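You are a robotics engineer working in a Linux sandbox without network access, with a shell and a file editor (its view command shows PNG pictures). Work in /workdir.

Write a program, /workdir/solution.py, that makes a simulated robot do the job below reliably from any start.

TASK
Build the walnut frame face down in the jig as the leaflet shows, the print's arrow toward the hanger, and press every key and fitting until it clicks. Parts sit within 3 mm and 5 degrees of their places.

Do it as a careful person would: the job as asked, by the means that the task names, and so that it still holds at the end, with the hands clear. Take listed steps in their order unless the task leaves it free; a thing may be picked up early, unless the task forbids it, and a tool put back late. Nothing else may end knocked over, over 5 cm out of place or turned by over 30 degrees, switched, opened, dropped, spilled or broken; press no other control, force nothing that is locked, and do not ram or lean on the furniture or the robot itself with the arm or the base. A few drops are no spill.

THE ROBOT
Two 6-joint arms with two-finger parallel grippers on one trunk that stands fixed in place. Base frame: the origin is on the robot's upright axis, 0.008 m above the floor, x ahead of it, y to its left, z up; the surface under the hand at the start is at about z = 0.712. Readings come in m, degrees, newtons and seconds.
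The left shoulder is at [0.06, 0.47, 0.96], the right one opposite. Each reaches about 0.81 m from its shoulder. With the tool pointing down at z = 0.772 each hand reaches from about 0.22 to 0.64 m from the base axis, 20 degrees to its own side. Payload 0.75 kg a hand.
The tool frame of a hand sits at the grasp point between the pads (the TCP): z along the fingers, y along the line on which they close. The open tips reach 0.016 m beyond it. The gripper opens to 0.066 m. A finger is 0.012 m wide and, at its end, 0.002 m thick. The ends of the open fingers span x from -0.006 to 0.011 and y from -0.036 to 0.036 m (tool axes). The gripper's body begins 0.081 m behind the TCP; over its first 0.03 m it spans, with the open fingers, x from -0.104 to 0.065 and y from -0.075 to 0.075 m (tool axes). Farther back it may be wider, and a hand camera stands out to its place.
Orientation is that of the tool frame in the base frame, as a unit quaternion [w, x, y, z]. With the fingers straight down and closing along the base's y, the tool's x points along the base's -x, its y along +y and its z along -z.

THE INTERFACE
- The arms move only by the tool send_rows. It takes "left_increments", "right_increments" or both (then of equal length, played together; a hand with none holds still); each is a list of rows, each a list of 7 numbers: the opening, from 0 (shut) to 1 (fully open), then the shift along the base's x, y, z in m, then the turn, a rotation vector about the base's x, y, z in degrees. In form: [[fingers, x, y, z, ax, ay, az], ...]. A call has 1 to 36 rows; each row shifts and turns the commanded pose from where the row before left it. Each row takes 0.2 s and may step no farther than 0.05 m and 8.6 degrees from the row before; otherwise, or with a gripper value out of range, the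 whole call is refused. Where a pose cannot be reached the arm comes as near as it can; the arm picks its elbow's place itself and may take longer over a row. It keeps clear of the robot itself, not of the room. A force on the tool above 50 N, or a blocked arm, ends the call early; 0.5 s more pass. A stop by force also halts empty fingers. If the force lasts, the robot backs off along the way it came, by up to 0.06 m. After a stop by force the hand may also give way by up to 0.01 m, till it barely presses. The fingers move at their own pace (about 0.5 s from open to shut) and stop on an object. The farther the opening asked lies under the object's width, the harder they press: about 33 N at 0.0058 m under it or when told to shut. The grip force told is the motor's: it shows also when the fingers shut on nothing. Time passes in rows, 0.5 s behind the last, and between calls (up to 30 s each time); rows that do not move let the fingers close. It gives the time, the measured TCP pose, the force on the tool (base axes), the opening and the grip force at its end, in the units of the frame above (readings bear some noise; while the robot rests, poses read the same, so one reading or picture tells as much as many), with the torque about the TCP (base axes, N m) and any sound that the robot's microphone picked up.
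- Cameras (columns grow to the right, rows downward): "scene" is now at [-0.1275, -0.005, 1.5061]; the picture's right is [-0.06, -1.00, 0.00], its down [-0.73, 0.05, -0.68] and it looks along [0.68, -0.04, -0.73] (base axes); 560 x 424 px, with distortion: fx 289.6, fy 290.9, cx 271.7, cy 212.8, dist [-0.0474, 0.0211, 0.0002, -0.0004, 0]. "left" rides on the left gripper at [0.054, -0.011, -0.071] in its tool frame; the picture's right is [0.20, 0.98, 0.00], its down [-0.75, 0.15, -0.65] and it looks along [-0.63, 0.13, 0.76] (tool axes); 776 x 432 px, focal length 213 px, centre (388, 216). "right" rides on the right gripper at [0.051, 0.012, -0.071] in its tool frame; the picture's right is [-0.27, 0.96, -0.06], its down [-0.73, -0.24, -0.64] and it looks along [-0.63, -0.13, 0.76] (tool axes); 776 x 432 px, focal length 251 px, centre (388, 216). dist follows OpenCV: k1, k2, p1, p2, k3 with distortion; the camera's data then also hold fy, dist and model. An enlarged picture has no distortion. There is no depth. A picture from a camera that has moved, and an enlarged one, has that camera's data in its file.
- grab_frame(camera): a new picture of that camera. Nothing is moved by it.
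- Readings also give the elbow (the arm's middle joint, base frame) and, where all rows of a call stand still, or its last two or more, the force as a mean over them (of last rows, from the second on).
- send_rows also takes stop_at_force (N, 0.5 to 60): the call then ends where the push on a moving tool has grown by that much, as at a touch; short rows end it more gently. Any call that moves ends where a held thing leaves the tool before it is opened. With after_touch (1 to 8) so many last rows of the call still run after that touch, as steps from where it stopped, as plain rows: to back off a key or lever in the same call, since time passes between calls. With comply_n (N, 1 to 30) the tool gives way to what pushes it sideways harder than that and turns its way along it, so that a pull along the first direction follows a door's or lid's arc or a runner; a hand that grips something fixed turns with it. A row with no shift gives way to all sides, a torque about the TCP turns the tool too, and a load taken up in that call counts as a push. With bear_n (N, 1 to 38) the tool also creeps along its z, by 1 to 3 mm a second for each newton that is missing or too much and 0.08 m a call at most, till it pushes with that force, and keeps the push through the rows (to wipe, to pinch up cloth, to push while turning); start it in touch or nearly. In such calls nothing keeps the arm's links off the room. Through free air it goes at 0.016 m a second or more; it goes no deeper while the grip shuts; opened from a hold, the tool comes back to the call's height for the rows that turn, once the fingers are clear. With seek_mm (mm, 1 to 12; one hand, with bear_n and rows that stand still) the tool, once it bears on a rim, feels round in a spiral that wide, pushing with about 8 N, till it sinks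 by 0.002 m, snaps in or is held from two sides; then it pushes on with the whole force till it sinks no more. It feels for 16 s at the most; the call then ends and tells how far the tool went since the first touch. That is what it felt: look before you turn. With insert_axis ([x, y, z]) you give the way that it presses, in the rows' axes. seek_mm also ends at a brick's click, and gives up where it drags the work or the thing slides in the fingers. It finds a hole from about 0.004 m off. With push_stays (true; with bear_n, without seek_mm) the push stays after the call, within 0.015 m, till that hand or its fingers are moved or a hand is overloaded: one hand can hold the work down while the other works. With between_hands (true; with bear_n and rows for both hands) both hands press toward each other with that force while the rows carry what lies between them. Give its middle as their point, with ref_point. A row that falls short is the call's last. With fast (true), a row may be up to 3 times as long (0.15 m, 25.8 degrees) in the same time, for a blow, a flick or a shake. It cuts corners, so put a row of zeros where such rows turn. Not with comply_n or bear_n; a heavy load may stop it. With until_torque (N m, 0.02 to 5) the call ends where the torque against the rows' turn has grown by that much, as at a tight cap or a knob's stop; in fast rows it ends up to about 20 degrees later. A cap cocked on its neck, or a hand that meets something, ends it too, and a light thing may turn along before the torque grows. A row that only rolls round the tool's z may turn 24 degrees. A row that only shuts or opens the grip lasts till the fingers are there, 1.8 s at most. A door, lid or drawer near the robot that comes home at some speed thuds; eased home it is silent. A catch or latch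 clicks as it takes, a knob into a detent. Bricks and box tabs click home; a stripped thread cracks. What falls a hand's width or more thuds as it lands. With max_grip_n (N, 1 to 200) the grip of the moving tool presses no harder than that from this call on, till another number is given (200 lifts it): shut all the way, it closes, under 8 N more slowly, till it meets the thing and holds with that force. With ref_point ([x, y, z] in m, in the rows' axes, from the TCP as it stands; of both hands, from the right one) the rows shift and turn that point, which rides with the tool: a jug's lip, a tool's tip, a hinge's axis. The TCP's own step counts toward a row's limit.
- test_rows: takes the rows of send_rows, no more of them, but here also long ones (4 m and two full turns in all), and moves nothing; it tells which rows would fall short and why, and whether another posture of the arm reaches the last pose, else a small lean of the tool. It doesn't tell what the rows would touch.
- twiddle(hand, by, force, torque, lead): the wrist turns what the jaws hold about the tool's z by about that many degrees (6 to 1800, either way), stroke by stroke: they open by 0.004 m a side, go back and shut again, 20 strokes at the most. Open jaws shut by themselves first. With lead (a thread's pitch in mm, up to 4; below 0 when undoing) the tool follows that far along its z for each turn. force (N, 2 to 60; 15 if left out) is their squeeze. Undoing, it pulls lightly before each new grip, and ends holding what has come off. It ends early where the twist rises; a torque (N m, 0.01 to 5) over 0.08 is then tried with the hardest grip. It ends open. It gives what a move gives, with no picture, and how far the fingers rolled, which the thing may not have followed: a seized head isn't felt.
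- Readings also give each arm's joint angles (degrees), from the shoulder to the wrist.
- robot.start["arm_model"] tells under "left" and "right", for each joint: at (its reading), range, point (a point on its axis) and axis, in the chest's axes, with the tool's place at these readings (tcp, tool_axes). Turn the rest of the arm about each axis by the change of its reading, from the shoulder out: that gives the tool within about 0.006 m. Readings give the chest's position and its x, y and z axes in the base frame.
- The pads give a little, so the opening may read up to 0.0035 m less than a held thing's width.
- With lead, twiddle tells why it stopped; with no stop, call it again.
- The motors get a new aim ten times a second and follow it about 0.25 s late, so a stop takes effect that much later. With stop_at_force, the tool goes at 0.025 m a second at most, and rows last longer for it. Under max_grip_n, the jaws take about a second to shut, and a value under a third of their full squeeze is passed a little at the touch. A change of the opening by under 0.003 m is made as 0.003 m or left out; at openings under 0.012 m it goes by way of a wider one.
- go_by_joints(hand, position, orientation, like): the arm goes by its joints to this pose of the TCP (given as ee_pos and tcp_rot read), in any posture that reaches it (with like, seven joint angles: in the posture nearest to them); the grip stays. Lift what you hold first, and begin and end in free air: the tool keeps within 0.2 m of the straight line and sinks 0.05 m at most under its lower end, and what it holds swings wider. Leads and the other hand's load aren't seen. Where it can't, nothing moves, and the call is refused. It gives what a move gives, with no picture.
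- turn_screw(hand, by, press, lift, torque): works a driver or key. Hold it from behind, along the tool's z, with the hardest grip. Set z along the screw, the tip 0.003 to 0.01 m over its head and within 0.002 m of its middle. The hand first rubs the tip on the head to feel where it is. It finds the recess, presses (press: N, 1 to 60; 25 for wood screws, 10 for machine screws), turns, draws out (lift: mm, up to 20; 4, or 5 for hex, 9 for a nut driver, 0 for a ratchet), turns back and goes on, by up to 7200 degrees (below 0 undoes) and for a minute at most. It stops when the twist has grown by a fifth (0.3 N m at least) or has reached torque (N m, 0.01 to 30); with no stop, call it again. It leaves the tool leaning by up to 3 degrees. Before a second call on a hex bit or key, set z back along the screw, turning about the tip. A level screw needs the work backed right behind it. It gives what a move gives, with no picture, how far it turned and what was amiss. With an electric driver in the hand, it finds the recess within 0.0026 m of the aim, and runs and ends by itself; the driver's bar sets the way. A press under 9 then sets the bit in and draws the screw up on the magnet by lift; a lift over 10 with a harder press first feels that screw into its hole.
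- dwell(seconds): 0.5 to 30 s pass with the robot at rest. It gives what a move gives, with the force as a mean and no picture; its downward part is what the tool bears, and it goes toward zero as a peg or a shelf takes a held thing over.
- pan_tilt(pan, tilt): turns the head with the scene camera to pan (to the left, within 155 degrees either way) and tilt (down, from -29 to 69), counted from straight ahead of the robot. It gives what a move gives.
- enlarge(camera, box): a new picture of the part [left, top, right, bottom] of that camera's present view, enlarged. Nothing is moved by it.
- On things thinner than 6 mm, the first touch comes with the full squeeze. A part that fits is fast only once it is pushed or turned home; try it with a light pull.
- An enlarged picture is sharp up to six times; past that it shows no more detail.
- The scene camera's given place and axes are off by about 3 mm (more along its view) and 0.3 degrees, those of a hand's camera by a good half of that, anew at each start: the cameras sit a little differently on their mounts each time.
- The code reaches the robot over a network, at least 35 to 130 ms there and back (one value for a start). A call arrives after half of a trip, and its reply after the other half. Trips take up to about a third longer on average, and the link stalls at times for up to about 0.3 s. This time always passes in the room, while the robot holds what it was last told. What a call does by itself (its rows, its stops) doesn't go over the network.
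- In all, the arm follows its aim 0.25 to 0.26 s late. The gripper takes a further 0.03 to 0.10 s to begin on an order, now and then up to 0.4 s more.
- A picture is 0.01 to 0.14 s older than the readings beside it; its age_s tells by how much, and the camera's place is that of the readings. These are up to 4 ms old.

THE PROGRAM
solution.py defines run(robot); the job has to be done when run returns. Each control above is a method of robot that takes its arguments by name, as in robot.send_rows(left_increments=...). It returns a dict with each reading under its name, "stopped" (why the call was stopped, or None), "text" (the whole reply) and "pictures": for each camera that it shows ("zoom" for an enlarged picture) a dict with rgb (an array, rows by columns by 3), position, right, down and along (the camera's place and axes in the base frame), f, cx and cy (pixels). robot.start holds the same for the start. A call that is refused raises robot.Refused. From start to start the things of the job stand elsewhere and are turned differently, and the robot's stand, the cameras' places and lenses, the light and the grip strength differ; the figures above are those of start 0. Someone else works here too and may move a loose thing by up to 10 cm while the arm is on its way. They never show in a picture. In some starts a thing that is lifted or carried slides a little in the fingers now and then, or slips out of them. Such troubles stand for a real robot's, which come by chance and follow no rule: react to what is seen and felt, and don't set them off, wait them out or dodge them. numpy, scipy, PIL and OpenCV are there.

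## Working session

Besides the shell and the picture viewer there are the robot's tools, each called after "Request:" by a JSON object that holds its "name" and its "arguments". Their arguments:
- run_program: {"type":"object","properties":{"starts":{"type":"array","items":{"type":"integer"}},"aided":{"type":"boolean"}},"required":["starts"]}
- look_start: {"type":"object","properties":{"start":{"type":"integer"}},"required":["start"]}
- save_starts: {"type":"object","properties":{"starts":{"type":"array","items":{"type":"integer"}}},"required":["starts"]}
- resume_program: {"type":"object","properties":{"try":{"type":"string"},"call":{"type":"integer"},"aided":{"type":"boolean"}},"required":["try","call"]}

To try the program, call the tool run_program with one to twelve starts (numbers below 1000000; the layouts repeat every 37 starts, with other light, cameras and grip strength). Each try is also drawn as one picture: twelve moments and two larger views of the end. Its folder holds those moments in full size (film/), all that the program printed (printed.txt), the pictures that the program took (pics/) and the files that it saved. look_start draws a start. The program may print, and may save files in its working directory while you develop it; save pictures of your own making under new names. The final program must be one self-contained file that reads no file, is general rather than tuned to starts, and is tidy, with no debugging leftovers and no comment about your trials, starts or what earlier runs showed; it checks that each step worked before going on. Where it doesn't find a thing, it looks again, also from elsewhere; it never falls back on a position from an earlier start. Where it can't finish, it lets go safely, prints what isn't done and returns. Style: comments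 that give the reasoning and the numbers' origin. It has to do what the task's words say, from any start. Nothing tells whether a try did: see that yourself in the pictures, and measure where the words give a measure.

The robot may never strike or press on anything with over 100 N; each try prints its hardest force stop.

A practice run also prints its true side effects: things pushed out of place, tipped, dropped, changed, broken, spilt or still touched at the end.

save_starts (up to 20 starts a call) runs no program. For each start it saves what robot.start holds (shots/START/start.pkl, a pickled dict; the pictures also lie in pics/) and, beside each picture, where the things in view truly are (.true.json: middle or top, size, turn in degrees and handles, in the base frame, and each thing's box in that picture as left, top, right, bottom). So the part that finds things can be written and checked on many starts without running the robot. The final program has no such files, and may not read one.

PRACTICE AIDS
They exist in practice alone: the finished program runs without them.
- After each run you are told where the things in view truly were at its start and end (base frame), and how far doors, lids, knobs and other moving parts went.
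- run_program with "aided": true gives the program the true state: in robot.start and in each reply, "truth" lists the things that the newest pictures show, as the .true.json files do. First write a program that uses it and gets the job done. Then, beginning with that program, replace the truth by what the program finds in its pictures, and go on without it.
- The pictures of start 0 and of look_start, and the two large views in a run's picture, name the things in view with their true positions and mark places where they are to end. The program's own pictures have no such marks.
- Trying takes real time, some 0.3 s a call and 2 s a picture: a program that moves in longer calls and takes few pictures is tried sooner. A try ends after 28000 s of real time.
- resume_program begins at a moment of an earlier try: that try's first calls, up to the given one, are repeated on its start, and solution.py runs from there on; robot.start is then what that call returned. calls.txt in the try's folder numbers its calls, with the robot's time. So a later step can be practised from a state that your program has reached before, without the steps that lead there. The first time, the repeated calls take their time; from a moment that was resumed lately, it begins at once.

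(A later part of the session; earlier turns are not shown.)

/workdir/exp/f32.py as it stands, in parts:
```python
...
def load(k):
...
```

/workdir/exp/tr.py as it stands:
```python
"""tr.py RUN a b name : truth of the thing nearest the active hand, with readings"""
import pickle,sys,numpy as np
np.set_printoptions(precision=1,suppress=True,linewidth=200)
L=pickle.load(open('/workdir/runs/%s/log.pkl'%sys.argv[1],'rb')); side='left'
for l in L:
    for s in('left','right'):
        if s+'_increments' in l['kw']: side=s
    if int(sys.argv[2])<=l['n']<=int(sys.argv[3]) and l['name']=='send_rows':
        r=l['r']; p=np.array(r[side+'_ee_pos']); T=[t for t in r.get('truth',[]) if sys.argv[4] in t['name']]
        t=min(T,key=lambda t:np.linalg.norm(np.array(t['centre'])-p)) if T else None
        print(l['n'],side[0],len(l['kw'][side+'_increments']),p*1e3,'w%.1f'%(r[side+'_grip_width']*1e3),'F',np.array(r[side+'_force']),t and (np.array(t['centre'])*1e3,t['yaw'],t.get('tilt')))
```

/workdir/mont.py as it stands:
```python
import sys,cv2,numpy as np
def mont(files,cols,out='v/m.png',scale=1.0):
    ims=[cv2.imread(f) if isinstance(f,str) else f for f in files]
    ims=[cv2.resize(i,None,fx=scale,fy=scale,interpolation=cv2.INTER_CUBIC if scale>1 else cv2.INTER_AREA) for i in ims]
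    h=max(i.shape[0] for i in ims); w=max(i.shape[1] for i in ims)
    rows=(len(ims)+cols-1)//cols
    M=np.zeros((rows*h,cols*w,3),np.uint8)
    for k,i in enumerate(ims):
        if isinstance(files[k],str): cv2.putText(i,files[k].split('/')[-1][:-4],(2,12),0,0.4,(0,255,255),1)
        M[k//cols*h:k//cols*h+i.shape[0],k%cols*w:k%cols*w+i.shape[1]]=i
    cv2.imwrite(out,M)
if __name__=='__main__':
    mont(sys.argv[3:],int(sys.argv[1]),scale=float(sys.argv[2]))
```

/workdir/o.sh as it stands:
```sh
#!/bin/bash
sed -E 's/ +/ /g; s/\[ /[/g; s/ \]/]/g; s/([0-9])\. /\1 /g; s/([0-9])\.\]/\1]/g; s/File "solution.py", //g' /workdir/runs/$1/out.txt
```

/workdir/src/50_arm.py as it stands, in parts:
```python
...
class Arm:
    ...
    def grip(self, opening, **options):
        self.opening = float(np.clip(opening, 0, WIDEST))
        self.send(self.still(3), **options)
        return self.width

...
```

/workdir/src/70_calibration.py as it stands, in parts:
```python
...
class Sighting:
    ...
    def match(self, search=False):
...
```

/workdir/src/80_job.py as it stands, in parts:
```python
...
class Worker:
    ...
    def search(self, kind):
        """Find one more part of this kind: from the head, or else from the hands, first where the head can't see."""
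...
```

```bash
cd /workdir && cat > exp/f40.py <<'EOF'
import pickle,sys,re,numpy as np
np.set_printoptions(precision=1,suppress=True,linewidth=200)
for run in sys.argv[1:]:
    L={l['n']:l for l in pickle.load(open('/workdir/runs/%s/log.pkl'%run,'rb'))}
    for line in open('/workdir/runs/%s/out.txt'%run):
        if 'pinch' in line:
            n=int(re.match(r'\[(\d+)',line).group(1))
            if 'right_increments' not in L[n]['kw']: continue
            out=[]
            p=np.array(L[n]['r']['right_ee_pos'])
            T=[t for t in L[n]['r'].get('truth',[]) if any(k in t['name'] for k in('pane','mount','print','backing'))]
            if not T: continue
            name=min(T,key=lambda t:abs(t['centre'][0]-p[0]))['name']
            for m in(n-1,n,n+1):
                r=L[m]['r']; t=[t for t in r.get('truth',[]) if t['name']==name]
                if t: out.append('%s w%.1f F%s c%s t%d'%(np.array(r['right_ee_pos'])[[0,2]]*1e3,r['right_grip_width']*1e3,np.array(r['right_force'])[[0,2]],np.array(t[0]['centre'])[[0,2]]*1e3,t[0]['tilt']))
            print(run[4:],n,name[:7],' | '.join(out))
EOF
python3 exp/f40.py 030_start{1,4,5,13,19} | sed -E 's/ +/ /g; s/\[ /[/g; s/ \]/]/g'
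```

```text
start1 250 acrylic [526.7 861.] w31.6 F[1.4 1.3] c[527. 793.] t87 | [526.9 860.5] w1.6 F[1.7 5.4] c[524. 793.] t90 | [526.5 860.5] w1.6 F[-8.3 1.9] c[523. 793.] t89
start1 260 window [564.8 859.9] w31.6 F[-6.5 -0.3] c[566. 793.] t87 | [565.2 860.2] w2.0 F[-6.5 0.7] c[563. 793.] t90 | [565. 860.] w2.0 F[-9. 0.7] c[562. 793.] t89
start1 270 red pic [603.8 856.8] w32.0 F[-4.5 -0.6] c[605. 793.] t87 | [604. 856.8] w2.8 F[3.5 2.] c[601. 793.] t92 | [602. 857.4] w2.8 F[-9.7 -0.4] c[599. 793.] t90
start1 280 studded [641.6 863.4] w32.8 F[2.6 0.8] c[641. 793.] t87 | [639.9 863.4] w2.4 F[-7.7 2.] c[636. 793.] t92 | [639.3 863.9] w3.2 F[6.8 0.5] c[635. 793.] t91
start1 407 acrylic [522.4 857.5] w32.0 F[-6.7 -1.1] c[523. 793.] t88 | [522.6 857.7] w1.6 F[-5.8 -0.7] c[521. 793.] t90 | [519.8 885.7] w1.6 F[-1.2 -4.4] c[518. 821.] t90
start1 443 window [561.1 857.8] w32.0 F[2.6 2.] c[558. 793.] t92 | [560.5 857.1] w2.0 F[-4.1 3.3] c[559. 793.] t91 | [558.7 883.8] w2.0 F[-0.9 -4.5] c[557. 819.] t90
start1 478 red pic [600.1 859.1] w32.0 F[-0.8 1.4] c[601. 793.] t88 | [599.7 857.3] w2.8 F[-6.1 0.5] c[598. 793.] t91 | [597.2 883.6] w2.8 F[-0.9 -3.6] c[596. 819.] t91
start1 536 studded [635.3 862.5] w32.0 F[2. 2.8] c[635. 793.] t90 | [635. 860.2] w3.2 F[-1.9 1.9] c[633. 793.] t92 | [633. 884.7] w0.0 F[-2. 0.1] c[637. 793.] t89
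start4 339 acrylic [503.9 861.] w32.0 F[2.4 2.9] c[507. 793.] t87 | [503.8 860.7] w1.4 F[1.7 4.9] c[503. 793.] t90 | [502. 887.8] w1.4 F[-2. -5.2] c[501. 820.] t90
start4 373 window [543.9 862.1] w32.0 F[1.8 2.2] c[546. 793.] t87 | [543.3 860.4] w1.8 F[-4.3 2.] c[543. 793.] t90 | [541.2 888.1] w1.8 F[-0.3 -4.] c[540. 821.] t90
start4 406 red pic [583.7 859.6] w32.0 F[2.2 1.3] c[586. 793.] t87 | [583.5 859.2] w2.6 F[3.6 3.2] c[582. 793.] t89 | [582.1 885.] w2.6 F[-2.3 -3.9] c[581. 819.] t90
start4 449 studded [621. 859.9] w32.0 F[2.9 1.8] c[622. 793.] t87 | [620.6 857.6] w1.9 F[-3.4 0.5] c[618. 793.] t91 | [619.1 881.5] w1.8 F[-1.5 -4.] c[617. 817.] t92
start5 313 acrylic [493.2 855.2] w32.0 F[1.1 2.8] c[497. 790.] t87 | [492.6 854.6] w1.4 F[3.1 4.3] c[493. 790.] t90 | [492.3 884.1] w1.4 F[0.6 -2.8] c[493. 819.] t90
start5 356 window [531.1 855.2] w31.7 F[2.1 1.3] c[534. 790.] t87 | [530.9 854.4] w1.6 F[4.1 7.7] c[531. 790.] t90 | [530.5 882.] w1.6 F[-0.6 -2.2] c[530. 817.] t90
start5 388 red pic [569.7 854.6] w31.7 F[1.8 2.6] c[572. 790.] t87 | [569.6 853.8] w2.5 F[-4. 2.2] c[568. 790.] t90 | [568.9 880.8] w2.5 F[-0.7 -3.9] c[567. 816.] t90
start5 429 studded [606.6 855.3] w31.5 F[1.9 1.4] c[606. 790.] t87 | [606.2 853.9] w1.8 F[3.3 8.3] c[603. 790.] t91 | [605. 879.2] w1.6 F[0.1 -4.4] c[603. 815.] t92
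start13 192 acrylic [461.5 857.6] w32.0 F[-0.5 0.9] c[464. 794.] t87 | [461.4 857.5] w1.5 F[1.7 2.3] c[461. 794.] t90 | [463.4 857.7] w1.6 F[5.7 -2.2] c[462. 794.] t89
start13 200 window [499.1 859.5] w31.6 F[1.6 2.2] c[502. 794.] t87 | [499.3 858.3] w1.9 F[2.7 5.6] c[499. 794.] t90 | [500.8 858.3] w2.0 F[6.3 -0.6] c[499. 794.] t88
start13 208 red pic [535.9 859.4] w32.0 F[2.2 2.3] c[539. 794.] t87 | [534.1 857.5] w2.6 F[0.1 2.1] c[535. 794.] t91 | [536.4 857.4] w2.6 F[7.8 -0.4] c[536. 794.] t88
start13 216 studded [571.7 858.4] w32.6 F[-0.3 1.2] c[573. 794.] t87 | [571.6 858.] w1.8 F[-0.4 0.5] c[571. 794.] t90 | [573.8 858.2] w1.9 F[5.8 -1.2] c[571. 794.] t88
start13 339 acrylic [456.7 854.5] w32.0 F[1.9 2.1] c[462. 794.] t89 | [456.7 854.4] w1.5 F[1.6 4.] c[459. 794.] t91 | [455.3 884.] w1.6 F[-2. -4.6] c[458. 823.] t92
start13 383 window [493.2 856.4] w32.0 F[2. 2.5] c[500. 794.] t88 | [493.1 856.3] w1.8 F[1.5 5.5] c[496. 794.] t92 | [491.2 885.3] w1.9 F[-0.7 -3.7] c[494. 822.] t92
start13 418 red pic [532.4 857.8] w32.0 F[2.8 1.7] c[538. 794.] t86 | [532.5 857.6] w2.6 F[2.2 3.2] c[534. 794.] t91 | [530. 885.1] w2.6 F[-1.8 -3.7] c[531. 821.] t91
start13 459 studded [569.6 860.] w31.6 F[2.4 2.8] c[571. 794.] t88 | [569.9 859.] w1.8 F[-2. 3.2] c[569. 794.] t91 | [568.3 884.5] w1.8 F[-1. -4.] c[567. 819.] t91
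start19 329 acrylic [556.2 853.1] w32.0 F[0.7 1.2] c[559. 784.] t87 | [556.2 852.8] w1.4 F[0.5 2.1] c[555. 784.] t90 | [555.9 881.1] w1.4 F[-0.2 -3.5] c[555. 812.] t90
start19 364 window [596.7 852.9] w32.0 F[-0.7 1.6] c[599. 784.] t87 | [597.3 852.3] w1.8 F[5.4 5.] c[596. 784.] t90 | [596.5 880.6] w1.8 F[0.3 -2.8] c[595. 813.] t90
start19 397 red pic [633.8 852.4] w32.0 F[1.6 1.8] c[639. 784.] t87 | [633.3 851.6] w2.8 F[-2.5 1.3] c[636. 785.] t88 | [632.4 877.8] w2.8 F[0.5 -3.8] c[638. 811.] t96
start19 437 studded [671.4 854.8] w32.0 F[0.9 1.3] c[676. 785.] t87 | [671.4 854.5] w4.8 F[-2.1 4.1] c[672. 784.] t91 | [666.2 863.5] w2.3 F[2.5 -12.3] c[670. 784.] t93
```

```bash
cd /workdir && ./o.sh 030_start20 | grep -vE " look | lower " | sed -n '/STEP 4/,$p' | cut -c1-200 | head -120
```

```text
[225 312s] STEP 4 setting the keys in
[225 313s] take key left (0, -27, 0, 8.5) [222 65 727]
[231 320s] width 7.4 of 8.7 33.0
[242 329s] IN 0 [1.62 1.9 2.7 0.14 0.04 0.3] [1.9 -1.3 4] 0
[245 333s] IN 1.5 [1.68 0.85 2.68 -0.06 -0.15 0.5] [-0.7 1.9 5.9] 0
[248 336s] IN 2.5 [1.7 0.73 2.51 -0.2 -0.02 0.69] [-2.2 2.3 4.5] 0
[251 340s] IN 3.5 [0.27 0.18 0.27 -0.33 0.14 0.69] [-0.1 1.4 1.5] 0
[255 343s] DROPPED [0.4 0.22 2.8 -1.56 0.55 -0.06] 0
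[255 343s] state saved 255
[255 343s] STEP 5 setting the keys in
[255 347s] take key right (0, 0, 0, 8.5) [300 -208 727]
[262 356s] width 7.4 of 8.7 33.0
[265 362s] take key left (0, 19, 0, 8.5) [249 3 727]
[273 373s] width 7.6 of 8.7 32.6
[284 386s] IN 0 [-0.89 -0.11 1.76 -0.17 0.09 0.09] [-0.6 0.7 4.5] 0
[287 390s] IN 1.5 [0.64 -0.19 -2.33 -0.14 -0.96 0.12] [-2.3 2.1 4] 0
[291 394s] DROPPED [0.19 -0.16 1.42 -0.36 -0.15 0.86] 0
[291 394s] state saved 291
[291 394s] STEP 6 setting the keys in
[291 424s] take key right (90, 19, 0, 8.5) [341 -376 727]
[298 448s] width 13.0 of 13.4 32.7
[307 459s] IN 0 [-0.1 -0.88 -0.4 -0.15 -0.09 -0.13] [1.7 0.6 2.6] 0
[311 462s] DROPPED [0.37 -0.48 2.33 0.78 0.94 -1.55] 0
[311 462s] state saved 311
[311 462s] STEP 7 setting the keys in
[311 463s] take key right (90, -19, 0, 8.5) [247 -390 727]
[319 469s] width 12.5 of 13.4 33.0
[331 486s] IN 0 [-0.68 -0.05 0.01 -0.87 0.06 0.03] [-2.8 -2.5 2.1] 0
[335 490s] DROPPED [0.54 0.79 2.81 2.85 -3.65 0.88] 0
[335 490s] state saved 335
[335 490s] STEP 8 pressing the keys
[343 497s] PRESS 3 [0.18 0.46 -1.91 0.08 0.28 0.22] [-6.2 -5.2 8.6] 0
[344 498s] >> None snap
[344 498s] PRESS 10 [0.37 0.72 -0.61 0.03 0.38 0.21] [1.1 0.9 15.9] 1
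[348 502s] HOME [-0.3 0.4 1.82] 3.1663844123815124
[348 502s] state saved 348
[348 502s] STEP 9 pressing the keys
[354 506s] PRESS 3 [-0.12 -0.24 -2.95 -0.01 0.09 0.09] [-2.8 -4.9 12.6] 1
[355 508s] PRESS 10 [-0.28 -0.14 -2.86 0.05 0.25 -0] [-0.7 -2.4 15.3] 1
[356 509s] PRESS 17 [-0.27 -0.14 -2.76 0.05 0.25 -0] [-1.7 -2.8 20.6] 1
[357 510s] PRESS 24 [-0.5 -0.12 -2.46 -0.05 0.45 -0] [-0.3 -2.3 40] 1
[358 512s] PRESS 30 [-0.49 -0.13 -2.46 -0.07 0.44 0.1] [0.1 -1.7 39.3] 1
[359 513s] >> stopped in row 2 (right hand): the force on the tool passed its limit at 66 N (the readings are from after the stop); the commanded pose is now the measured one None
[359 513s] TROUBLE the right arm was stopped: stopped in row 2 (right hand): the force on the tool passed its limit at 66 N (the readings are from after the stop); the commanded pose is now the measur
[371 527s] PRESS 3 [-1.93 -1.3 -4.74 -0.26 0.45 0.07] [-5 -7.6 27.9] 1
[372 529s] PRESS 10 [-2 -1.32 -4.72 -0.36 0.39 0.06] [-5.1 -6.3 27.3] 1
[373 530s] PRESS 17 [-2.05 -1.34 -4.74 -0.31 0.55 0.07] [-4.1 -3.9 29.9] 1
[374 532s] PRESS 24 [-2.05 -1.53 -4.63 -0.3 0.55 -0.03] [-4.2 -5 43] 1
[375 535s] >> stopped in row 2 (right hand): the force on the tool passed its limit at 55 N (the readings are from after the stop); the commanded pose is now the measured one None
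[375 535s] TROUBLE the right arm was stopped: stopped in row 2 (right hand): the force on the tool passed its limit at 55 N (the readings are from after the stop); the commanded pose is now the measur
[387 549s] PRESS 3 [2.08 -2.66 -3.23 -0.21 -0.14 -0.07] [-7.4 -0.2 19.2] 1
[388 551s] PRESS 10 [4.46 -1.8 3.29 0.19 -0.47 -0.2] [-2.6 2 11.1] 1
[389 553s] PRESS 17 [4.57 -1.9 3.59 0.18 -0.47 -0.2] [-2.4 -1.3 23] 1
[390 554s] PRESS 24 [4.33 -1.97 3.9 0.09 -0.26 -0.3] [-4.7 -2.4 36.1] 1
[391 556s] PRESS 30 [4.15 -2.12 4.02 -0.07 -0.22 -0.31] [-1.5 1.2 45.3] 1
[392 557s] >> stopped in row 2 (right hand): the force on the tool passed its limit at 60 N (the readings are from after the stop); the commanded pose is now the measured one None
[392 557s] TROUBLE the right arm was stopped: stopped in row 2 (right hand): the force on the tool passed its limit at 60 N (the readings are from after the stop); the commanded pose is now the measur
[404 567s] PRESS 3 [0.28 0.93 2.87 0.24 -0.13 0.16] [-3.5 -2.1 3.6] 1
[405 568s] PRESS 10 [0.05 0.84 3.29 0.19 -0.29 0.15] [-4.5 -5.5 20.4] 1
[406 569s] PRESS 17 [-0.01 0.82 3.41 0.09 -0.34 0.13] [-4.6 -4.8 25.8] 1
[407 571s] PRESS 24 [0.17 0.88 3.51 0.04 -0.24 0.13] [-4.7 -5 34.4] 1
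[408 572s] >> stopped in row 2 (right hand): the force on the tool passed its limit at 58 N (the readings are from after the stop); the commanded pose is now the measured one None
[408 572s] TROUBLE the right arm was stopped: stopped in row 2 (right hand): the force on the tool passed its limit at 58 N (the readings are from after the stop); the commanded pose is now the measur
[408 572s] line 1789, in press line 887, in straight line 2102, in follow line 870, in follow <run_path>.Trouble: the right arm was stopped: stopped in row 2 (right hand): the force on the tool passed
```

```bash
cd /workdir && ls runs/030_start20/s03* | tr '\n' ' '; ./o.sh 030_start20 | sed -n '/^\[29[0-9] /,/^\[359/p' | cut -c1-230; python3 exp/tr.py 030_start20 296 408 key | cut -c1-150
```

```text
runs/030_start20/s0301_056.jpg runs/030_start20/s0301_057.jpg runs/030_start20/s0304_058.jpg runs/030_start20/s0304_059.jpg runs/030_start20/s0307_060.jpg runs/030_start20/s0307_061.jpg runs/030_start20/s0311_062.jpg runs/030_start20/s0311_063.jpg runs/030_start20/s0314_064.jpg runs/030_start20/s0323_065.jpg runs/030_start20/s0323_066.jpg runs/030_start20/s0328_067.jpg runs/030_start20/s0328_068.jpg runs/030_start20/s0331_069.jpg runs/030_start20/s0331_070.jpg runs/030_start20/s0335_071.jpg runs/030_start20/s0335_072.jpg runs/030_start20/s0339_073.jpg runs/030_start20/s0339_074.jpg runs/030_start20/s0348_075.jpg runs/030_start20/s0348_076.jpg runs/030_start20/s0351_077.jpg runs/030_start20/s0351_078.jpg runs/030_start20/s0366_079.jpg runs/030_start20/s0366_080.jpg runs/030_start20/s0382_081.jpg runs/030_start20/s0382_082.jpg [291 394s] look l [-0.2 0.2 0.2 -0 -0.1 0] jig 0.86/162 | key 1.00/66 [0 0.4 0.9] | long 0.69/182 [0 0.4 0.1] | short 0.61/95 [0.1 -0.1 -0]
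[291 394s] DROPPED [0.19 -0.16 1.42 -0.36 -0.15 0.86] 0
[291 394s] state saved 291
[291 394s] STEP 6 setting the keys in
[291 424s] take key right (90, 19, 0, 8.5) [341 -376 727]
[295 445s] look r [-0.1 0 0.7 -0 0.1 -0] jig 0.00/0 | key 1.00/85 [0.4 -0.1 0.4]
[297 447s] lower 1 [0.6 0.8 0.6 0.4 -0.3 -0.2] [-2.9 -1.6 2.6]
[298 448s] width 13.0 of 13.4 32.7
[301 454s] look r [-0.2 0.4 -0.6 -0 0.1 -0.1] jig 0.86/333 | key* 0.04/93 [0.9 -0.2 -0.7 -0.2 0.5 -0] | long 0.64/139 [0.6 -0.2 0.2] | short 0.61/112 [-0.2 1.3 -0.3]
[302 455s] lower 1 [0.1 0.1 1.1 0.2 -0.2 -0.2] [0.7 1.2 2]
[304 456s] look r [0.5 0.1 0.3 -0 0.1 -0] jig 0.88/320 | key* 0.09/94 [0.3 -0.1 -0.7 -0.1 0.1 0.1] | long 0.58/115 [0.1 -0 0] | short 0.43/83 [0.3 -0.1 -0]
[307 459s] look r [-0.1 -0.2 -0.2 -0.1 0.2 0] jig 0.88/320 | key* 0.09/54 [-0.6 0 -0 -0 -0.1 -0] | long 0.47/95 [0.1 -0.3 -0] | short 0.41/58 [0.2 -0 0]
[307 459s] IN 0 [-0.1 -0.88 -0.4 -0.15 -0.09 -0.13] [1.7 0.6 2.6] 0
[311 462s] look r [0.1 0 -0.2 0 0 -0] jig 0.84/323 | key 0.50/84 [-0.2 -0.3 -1.7] | long 0.63/139 [-0.2 0.6 -0.1] | short 0.60/119 [0.2 -0.1 -0.1]
[311 462s] DROPPED [0.37 -0.48 2.33 0.78 0.94 -1.55] 0
[311 462s] state saved 311
[311 462s] STEP 7 setting the keys in
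[311 463s] take key right (90, -19, 0, 8.5) [247 -390 727]
[314 466s] look r [-0 0 0.3 -0 -0 0] jig 0.00/0 | key 0.98/90 [0 -0.1 -0.3]
[318 468s] lower 3 [1.2 0.1 -0 -0.8 -0.7 -0] [-2 -0.4 2.3]
[319 469s] width 12.5 of 13.4 33.0
[323 480s] look r [-0.4 1 0.7 -0.2 -0.2 0.1] jig 0.87/182 | key* 1.00/63 [0.9 -0.2 0.1 -0 1 -0.2] | short 0.60/97 [-0.9 0.3 0.2] | long 0.87/38 [-0.4 0.6 -0.2]
[326 482s] lower 3 [-1 -0.6 -0.4 -0.2 0.3 -0.2] [-2 -2.6 1]
[328 483s] look r [-0.6 -0.1 0.2 0.2 -0.3 -0] jig 0.93/188 | key* 0.98/61 [-0 -0.1 -0 -0.2 0.3 -0.1] | short 0.70/90 [-0.3 -0.2 0.1] | long 1.00/35 [-0.3 0.8 0]
[331 486s] look r [-0.1 -0.1 0.2 -0.1 -0.1 0] jig 0.92/192 | key* 0.92/51 [0 -0.1 0.3 -0.1 0.7 -0.1] | short 0.77/52 [-0.6 -0 0] | long 0.59/39 [-0.3 0 -0.1]
[331 486s] IN 0 [-0.68 -0.05 0.01 -0.87 0.06 0.03] [-2.8 -2.5 2.1] 0
[335 489s] look r [-0.1 0.3 -0.5 -0.1 -0.2 -0] jig 0.93/168 | key 0.93/80 [-0.1 0.8 0.8] | short 0.84/51 [-0.1 0.1 -0.1] | long 0.70/73 [0.1 -0.2 -0]
[335 490s] DROPPED [0.54 0.79 2.81 2.85 -3.65 0.88] 0
[335 490s] state saved 335
[335 490s] STEP 8 pressing the keys
[339 493s] look r [-0.5 1 0.6 -0.2 -0.3 0.1] jig 0.91/151 | key 0.97/63 [0.3 -0.6 -0.1] | short 0.80/135 [0.5 0.1 -0.1] | long 0.77/232 [0.5 -0.1 0]
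[342 495s] lower 2 [0.5 0.3 0 -0 0.1 -0.3] [0.4 0 0.5]
[343 497s] PRESS 3 [0.18 0.46 -1.91 0.08 0.28 0.22] [-6.2 -5.2 8.6] 0
[344 498s] >> None snap
[344 498s] PRESS 10 [0.37 0.72 -0.61 0.03 0.38 0.21] [1.1 0.9 15.9] 1
[348 502s] look r [-0.2 0.1 -0.4 -0.1 0 -0.2] jig 0.93/150 | key 0.92/61 [-0.3 -0.2 -1.4] | short 0.81/135 [-0.1 0 -0] | long 0.74/219 [0.1 0.1 -0]
[348 502s] HOME [-0.3 0.4 1.82] 3.1663844123815124
[348 502s] state saved 348
[348 502s] STEP 9 pressing the keys
[351 504s] look r [-0.2 0.4 0 0 0.2 -0] jig 0.82/247 | key 0.56/87 [-1.6 0.1 -0.5] | long 0.66/101 [-0.4 -0.5 -0] | short 0.52/130 [0.4 -0.1 0]
[353 506s] lower 1 [-0.5 -0.5 -1.3 -0.2 0.1 0.1] [2.5 0.7 1.6]
[354 506s] PRESS 3 [-0.12 -0.24 -2.95 -0.01 0.09 0.09] [-2.8 -4.9 12.6] 1
[355 508s] PRESS 10 [-0.28 -0.14 -2.86 0.05 0.25 -0] [-0.7 -2.4 15.3] 1
[356 509s] PRESS 17 [-0.27 -0.14 -2.76 0.05 0.25 -0] [-1.7 -2.8 20.6] 1
[357 510s] PRESS 24 [-0.5 -0.12 -2.46 -0.05 0.45 -0] [-0.3 -2.3 40] 1
[358 512s] PRESS 30 [-0.49 -0.13 -2.46 -0.07 0.44 0.1] [0.1 -1.7 39.3] 1
[359 513s] >> stopped in row 2 (right hand): the force on the tool passed its limit at 66 N (the readings are from after the stop); the commanded pose is now the measured one None
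296 r 3 [ 343.7 -374.3  751.1] w25.0 F [-2.2 -1.2  2.8] (array([ 345., -371.,  724.]), 41.0, 0)
297 r 3 [ 343.4 -375.8  738.5] w25.0 F [-2.9 -1.6  2.6] (array([ 345., -371.,  724.]), 41.0, 0)
298 r 3 [ 344.1 -376.   739. ] w13.0 F [-9.1 -5.3  9. ] (array([ 343., -371.,  733.]), 53.0, 18)
299 r 20 [ 318.3 -149.5  794.4] w12.6 F [ 1.1 -0.2  2.6] (array([ 316., -148.,  787.]), 83.0, 7)
302 r 2 [ 320.7 -150.   784.6] w12.6 F [0.7 1.2 2. ] (array([ 318., -148.,  778.]), 83.0, 7)
305 r 3 [ 320.1 -150.5  778.3] w12.6 F [1.7 0.6 2.6] (array([ 317., -149.,  771.]), 83.0, 7)
308 r 3 [ 322.  -152.7  777.9] w23.2 F [ 1.  -2.   7.4] (array([ 322., -144.,  763.]), 114.0, 75)
309 r 4 [ 321.2 -153.6  798.7] w23.6 F [-0.2 -0.1 -3.5] (array([ 322., -145.,  763.]), 115.0, 75)
312 r 3 [ 319.6 -156.1  824.5] w23.6 F [ 1.   1.1 -2.4] (array([ 322., -145.,  763.]), 115.0, 75)
313 r 21 [ 262.2 -391.5  768.6] w42.6 F [ 1.9 -0.1  2.4] (array([ 249., -383.,  724.]), -17.0, 0)
315 r 3 [ 258.8 -394.   750.7] w27.6 F [2.8 0.3 3.1] (array([ 249., -383.,  724.]), -17.0, 0)
316 r 2 [ 255.5 -393.7  736.3] w27.6 F [-2.6 -0.2  3.5] (array([ 249., -383.,  724.]), -17.0, 0)
317 r 2 [ 255.7 -393.8  737. ] w27.6 F [-4.   0.7  1. ] (array([ 249., -383.,  724.]), -17.0, 0)
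318 r 2 [ 255.6 -392.7  737.7] w27.6 F [-2.  -0.4  2.3] (array([ 249., -383.,  724.]), -17.0, 0)
319 r 3 [ 256.2 -391.3  737.7] w12.5 F [-3.4 -0.2  2.5] (array([ 248., -383.,  724.]), -17.0, 0)
320 r 36 [ 461.9 -155.9  818.5] w12.5 F [1.9 1.7 1.5] (array([ 470., -160.,  806.]), 174.0, 1)
321 r 2 [ 461.9 -156.3  790.5] w12.5 F [1.8 1.6 1.6] (array([ 470., -160.,  778.]), 174.0, 1)
324 r 2 [ 461.6 -160.   779.3] w12.5 F [-5.  -3.9  1.4] (array([ 469., -164.,  767.]), 174.0, 1)
325 r 2 [ 462.8 -160.5  780.7] w12.4 F [-5.2 -5.2  0.5] (array([ 470., -165.,  768.]), 174.0, 1)
326 r 2 [ 464.4 -158.7  781.4] w12.4 F [-2.  -2.6  1. ] (array([ 472., -163.,  769.]), 174.0, 1)
329 r 4 [ 462.7 -159.2  774.9] w12.4 F [-2.8 -2.5  2.1] (array([ 470., -164.,  762.]), 174.0, 2)
332 r 3 [ 463.8 -159.1  774.5] w23.4 F [-2.  -2.   1.4] (array([ 470., -163.,  753.]), 175.0, 0)
333 r 4 [ 462.9 -160.   790.8] w23.4 F [ 2.4  1.3 -2.8] (array([ 470., -163.,  753.]), 175.0, 0)
336 r 3 [ 461.5 -161.2  812.3] w23.4 F [ 0.6  0.9 -2.9] (array([ 470., -163.,  753.]), 175.0, 0)
337 r 19 [ 472.5 -161.8  797.6] w30.4 F [-0.3 -0.6  2.9] (array([ 470., -163.,  753.]), 175.0, 0)
340 r 3 [ 472.7 -161.5  797.7] w0.0 F [0.5 0.  1.8] (array([ 470., -163.,  753.]), 175.0, 0)
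341 r 3 [ 477.1 -160.6  783.8] w0.0 F [-0.8 -0.9  1.3] (array([ 470., -163.,  753.]), 175.0, 0)
342 r 2 [ 474.6 -162.5  780.7] w0.0 F [0.4 0.  0.5] (array([ 470., -163.,  753.]), 175.0, 0)
343 r 2 [ 474.9 -162.7  778.6] w0.0 F [-6.2 -5.2  8.6] (array([ 471., -163.,  753.]), 174.0, 0)
344 r 3 [ 474.7 -163.   777.3] w0.0 F [ 1.1  0.9 15.9] (array([ 471., -163.,  752.]), 174.0, 0)
345 r 4 [ 472.8 -163.7  796.4] w0.0 F [ 1.6 -0.4 -2.9] (array([ 470., -164.,  752.]), 174.0, 0)
346 r 3 [ 472.7 -163.5  796.4] w30.0 F [ 1.   1.2 -2.6] (array([ 470., -164.,  752.]), 174.0, 0)
349 r 10 [ 325.3 -144.8  797.2] w30.0 F [0.9 1.4 2.6] (array([ 321., -145.,  763.]), 117.0, 76)
352 r 3 [ 324.8 -145.4  795.3] w0.0 F [-0.2 -0.9  2. ] (array([ 321., -145.,  763.]), 117.0, 76)
353 r 2 [ 322.2 -144.8  786.4] w0.0 F [2.5 0.7 1.6] (array([ 321., -145.,  763.]), 117.0, 76)
354 r 2 [ 321.9 -145.   784. ] w0.0 F [-2.8 -4.9 12.6] (array([ 321., -145.,  763.]), 120.0, 79)
355 r 2 [ 322.  -145.1  783.9] w0.0 F [-0.7 -2.4 15.3] (array([ 321., -145.,  763.]), 119.0, 79)
356 r 2 [ 322.  -145.1  783.8] w0.0 F [-1.7 -2.8 20.6] (array([ 321., -145.,  763.]), 119.0, 79)
357 r 2 [ 322.2 -145.2  783.5] w0.0 F [-0.3 -2.3 40. ] (array([ 321., -145.,  762.]), 119.0, 79)
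358 r 2 [ 322.2 -145.2  783.5] w0.0 F [ 0.1 -1.7 39.3] (array([ 321., -145.,  762.]), 119.0, 79)
359 r 2 [ 320.2 -142.7  785.1] w0.2 F [-3.3  0.  10.2] (array([ 323., -145.,  763.]), 126.0, 77)
360 l 3 [ 252.5  588.5 1020.7] w65.8 F [-0.3  1.1 -0.8] (array([492.,  37., 753.]), -97.0, 0)
361 l 5 [ 251.6  587.5 1056.4] w65.8 F [ 1.8 -0.3 -3.4] (array([492.,  37., 753.]), -97.0, 0)
362 r 3 [ 321.6 -142.9  785.7] w10.1 F [-0.6  0.7  1.8] (array([ 325., -145.,  763.]), 140.0, 89)
363 r 4 [ 320.9 -147.2  812.3] w10.3 F [-0.2  0.8 -3.3] (array([ 326., -146.,  763.]), 142.0, 90)
364 r 7 [ 322.9 -144.3  797. ] w30.4 F [0.6 1.1 2.9] (array([ 326., -146.,  763.]), 142.0, 90)
367 r 3 [ 322.8 -144.4  796.7] w0.0 F [-0.7 -1.1  1.7] (array([ 326., -146.,  763.]), 142.0, 90)
368 r 2 [ 323.7 -145.   784.8] w0.0 F [-1.3 -3.8 14.3] (array([ 326., -146.,  763.]), 123.0, 79)
369 r 2 [ 323.8 -145.1  784.8] w0.0 F [-1.4 -3.8 12.8] (array([ 326., -146.,  763.]), 123.0, 79)
370 r 2 [ 323.8 -145.1  784.8] w0.0 F [-0.3 -1.  12.3] (array([ 327., -146.,  763.]), 123.0, 79)
371 r 2 [ 324.  -145.1  784.5] w0.0 F [-5.  -7.6 27.9] (array([ 327., -146.,  763.]), 122.0, 78)
372 r 2 [ 324.1 -145.1  784.5] w0.0 F [-5.1 -6.3 27.3] (array([ 327., -146.,  763.]), 122.0, 78)
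373 r 2 [ 324.1 -145.1  784.5] w0.0 F [-4.1 -3.9 29.9] (array([ 327., -146.,  763.]), 122.0, 78)
374 r 2 [ 324.1 -144.9  784.4] w0.0 F [-4.2 -5.  43. ] (array([ 327., -146.,  763.]), 122.0, 78)
375 r 2 [ 323.  -144.3  785.6] w0.1 F [-1.4 -0.3  6. ] (array([ 327., -146.,  764.]), 127.0, 78)
376 l 3 [ 251.6  587.5 1056.5] w65.8 F [ 0.  -0.2  0.1] (array([492.,  37., 753.]), -99.0, 0)
377 l 5 [ 252.2  587.6 1082.9] w65.8 F [-3.3 -2.2 -3.7] (array([492.,  37., 753.]), -99.0, 0)
378 r 3 [ 324.2 -145.2  785.5] w10.1 F [-0.3 -0.7  1. ] (array([ 329., -147.,  763.]), 138.0, 90)
379 r 4 [ 322.4 -148.2  810.5] w10.1 F [-1.2 -0.6 -3.1] (array([ 328., -147.,  763.]), 142.0, 90)
380 r 7 [ 321.8 -145.1  795.4] w30.1 F [-0.3  1.1  2.6] (array([ 328., -147.,  763.]), 142.0, 90)
383 r 3 [ 322.4 -145.9  794.9] w0.0 F [-0.5 -0.2  1.6] (array([ 328., -147.,  763.]), 142.0, 90)
384 r 2 [ 320.9 -144.   784.9] w0.0 F [-4.1 -1.7 14.3] (array([ 327., -147.,  765.]), 120.0, 78)
385 r 2 [ 321.3 -144.5  785.1] w0.0 F [-5.6 -1.1  9.8] (array([ 327., -147.,  764.]), 123.0, 78)
386 r 2 [ 321.2 -144.8  785.1] w0.0 F [-1.1  2.9 10.6] (array([ 327., -147.,  764.]), 125.0, 78)
387 r 2 [ 320.3 -143.9  784.4] w0.0 F [-7.4 -0.2 19.2] (array([ 326., -146.,  765.]), 114.0, 78)
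388 r 2 [ 318.1 -144.6  777.8] w0.0 F [-2.6  2.  11.1] (array([ 472., -164.,  752.]), 174.0, 0)
389 r 3 [ 318.  -144.5  777.5] w0.0 F [-2.4 -1.3 23. ] (array([ 472., -164.,  752.]), 174.0, 0)
390 r 2 [ 318.2 -144.5  777.2] w0.0 F [-4.7 -2.4 36.1] (array([ 472., -164.,  752.]), 174.0, 0)
391 r 2 [ 318.4 -144.4  777.1] w0.0 F [-1.5  1.2 45.3] (array([ 472., -164.,  752.]), 174.0, 0)
392 r 2 [ 319.4 -145.   778.1] w0.1 F [-0.2 -0.7  2.4] (array([ 471., -163.,  752.]), 174.0, 0)
393 l 3 [ 252.2  587.6 1082.9] w65.8 F [-0.1 -0.5 -0.4] (array([492.,  37., 753.]), -100.0, 0)
394 l 4 [ 249.2  585.7 1109.2] w65.8 F [-2.8 -0.7 -4.4] (array([492.,  37., 753.]), -100.0, 0)
395 r 3 [ 320.1 -143.6  778.7] w10.0 F [0.4 2.2 0.1] (array([ 471., -163.,  752.]), 174.0, 0)
396 r 5 [ 315.3 -144.3  805. ] w10.0 F [-1.4 -1.1 -4.3] (array([ 471., -163.,  752.]), 174.0, 0)
397 l 10 [ 251.3  587.1 1016.3] w65.8 F [0.7 0.3 3. ] (array([492.,  37., 753.]), -100.0, 0)
398 r 3 [ 315.  -144.5  829.3] w10.0 F [ 0.1 -0.6 -4.5] (array([ 471., -163.,  752.]), 174.0, 0)
399 r 7 [ 321.1 -145.7  797.1] w30.0 F [0.7 1.6 3.1] (array([ 471., -163.,  752.]), 174.0, 0)
402 r 3 [ 322.  -146.3  796.7] w0.0 F [0.2 0.9 3. ] (array([ 471., -163.,  752.]), 174.0, 0)
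403 r 3 [ 321.8 -146.5  783.9] w0.0 F [0.5 0.7 3.1] (array([ 471., -163.,  752.]), 174.0, 0)
404 r 2 [ 321.4 -147.2  778.1] w0.0 F [-3.5 -2.1  3.6] (array([ 471., -163.,  752.]), 174.0, 0)
405 r 3 [ 321.7 -147.1  777.7] w0.0 F [-4.5 -5.5 20.4] (array([ 472., -163.,  752.]), 174.0, 0)
406 r 2 [ 321.8 -147.1  777.6] w0.0 F [-4.6 -4.8 25.8] (array([ 472., -163.,  752.]), 174.0, 0)
407 r 2 [ 321.6 -147.2  777.5] w0.0 F [-4.7 -5.  34.4] (array([ 472., -163.,  752.]), 174.0, 0)
408 r 2 [ 321.3 -146.4  777.9] w0.2 F [-2.2 -0.2  5.7] (array([ 471., -164.,  753.]), 174.0, 1)
```

```bash
cd /workdir && python3 mont.py 3 0.62 runs/030_start20/s0295* runs/030_start20/s0301_057.jpg runs/030_start20/s0307_061.jpg runs/030_start20/s0311_063.jpg runs/030_start20/s0335_072.jpg runs/030_start20/s0348_076.jpg
```

```text
(no output)
```

View /workdir/v/m.png

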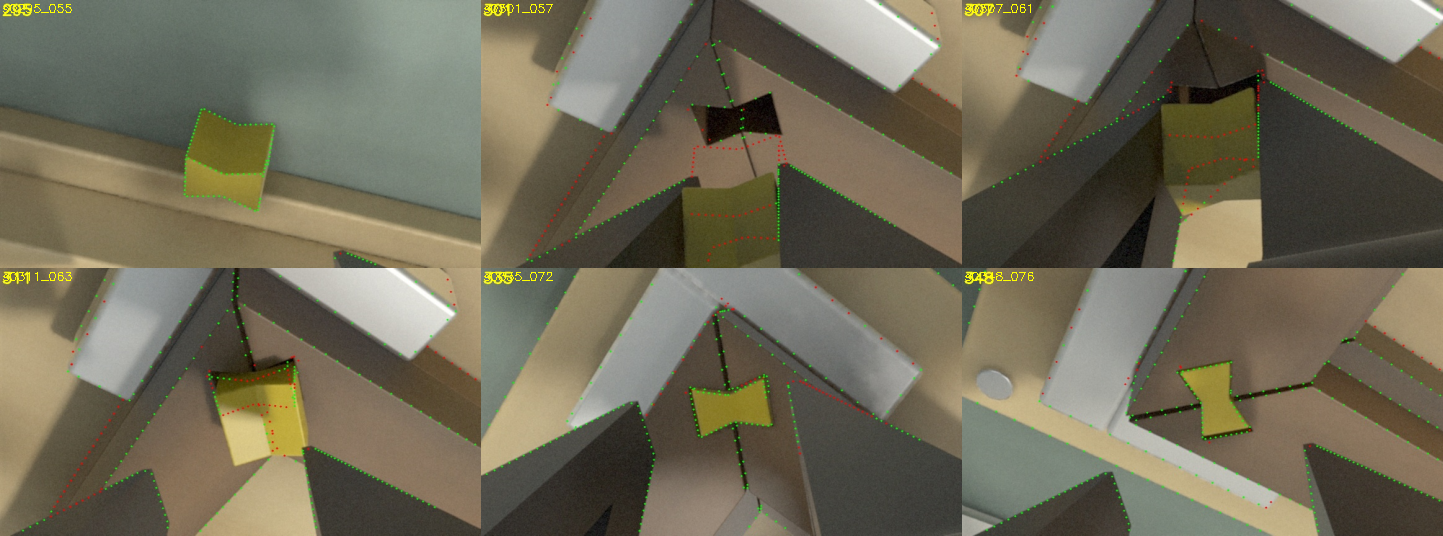

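```bash
cd /workdir && cat > exp/f41.py <<'EOF'
import sys,re,numpy as np,collections,glob
S=collections.defaultdict(list)
for run in sys.argv[1:]:
    prev=None
    for line in open(run+'/out.txt'):
        m=re.search(r'\| (\w+)\* ([\d.]+)/(\d+) \[([^\]]*)\]',line)
        if m:
            d=np.array(m.group(4).split(),float); S[m.group(1)+'*'].append(float(m.group(2)))
            if float(m.group(2))<0.45 or np.abs(d[:3]).max()>2.5 or np.abs(d[3:]).max()>5: print(run[5:],line.split()[0],m.group(1),m.group(2),m.group(3),d)
        m=re.search(r'\| (key|button|buffer|hanger) ([\d.]+)/(\d+)',line)
        if m: prev=m
        for w in('DROPPED','HOME'):
            if w in line: S[prev.group(1)+w].append(float(prev.group(2)))
for k,v in sorted(S.items()): print(k,len(v),np.percentile(v,[0,5,25,50,90]).round(2))
EOF
python3 exp/f41.py runs/030_* runs/026_* | sed -E 's/ +/ /g'
```

```text
030_start13 [229 key 0.36 59 [-1.7 0.2 0. 0.3 -0.3 0.2]
030_start19 [91 long 0.90 124 [-2.9 0.6 -0.6 0. -0.3 -1.4]
030_start20 [171 long 0.95 150 [ 0.1 0. 2.9 -0.4 0.4 -0.2]
030_start20 [217 short 0.85 128 [-1.4 -0.1 4. 0.9 0.7 0.2]
030_start20 [301 key 0.04 93 [ 0.9 -0.2 -0.7 -0.2 0.5 -0. ]
030_start20 [304 key 0.09 94 [ 0.3 -0.1 -0.7 -0.1 0.1 0.1]
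030_start20 [307 key 0.09 54 [-0.6 0. -0. -0. -0.1 -0. ]
026_start0 [143 long 0.90 135 [-1.2 -0.3 4.1 0.3 -7.2 -0.5]
026_start1 [74 long 0.93 157 [-1.2 0.1 2.6 -0.7 0. -0.3]
026_start1 [104 short 0.73 125 [ 0.2 0. -0.8 0.6 5.6 -0.8]
026_start2 [78 long 0.90 127 [-0.1 -0. -2.1 -1.1 -6. -0.2]
buffer* 23 [0.5 0.53 0.84 0.87 0.91]
bufferDROPPED 7 [0.46 0.55 0.78 0.81 0.84]
bufferHOME 10 [0.18 0.19 0.23 0.77 0.84]
button* 83 [0.59 0.62 0.7 0.73 0.83]
buttonDROPPED 18 [0.6 0.63 0.72 0.75 0.86]
buttonHOME 21 [0.72 0.73 0.77 0.79 0.83]
hanger* 10 [0.65 0.7 0.8 0.94 0.99]
hangerDROPPED 3 [0.75 0.76 0.8 0.84 0.96]
hangerHOME 3 [0.99 0.99 1. 1. 1. ]
key* 182 [0.04 0.81 0.96 0.98 1. ]
keyDROPPED 39 [0.5 0.88 0.96 0.97 1. ]
keyHOME 33 [0.8 0.92 0.97 0.98 1. ]
long* 70 [0.67 0.74 0.85 0.89 0.94]
short* 53 [0.7 0.73 0.78 0.85 0.94]
```

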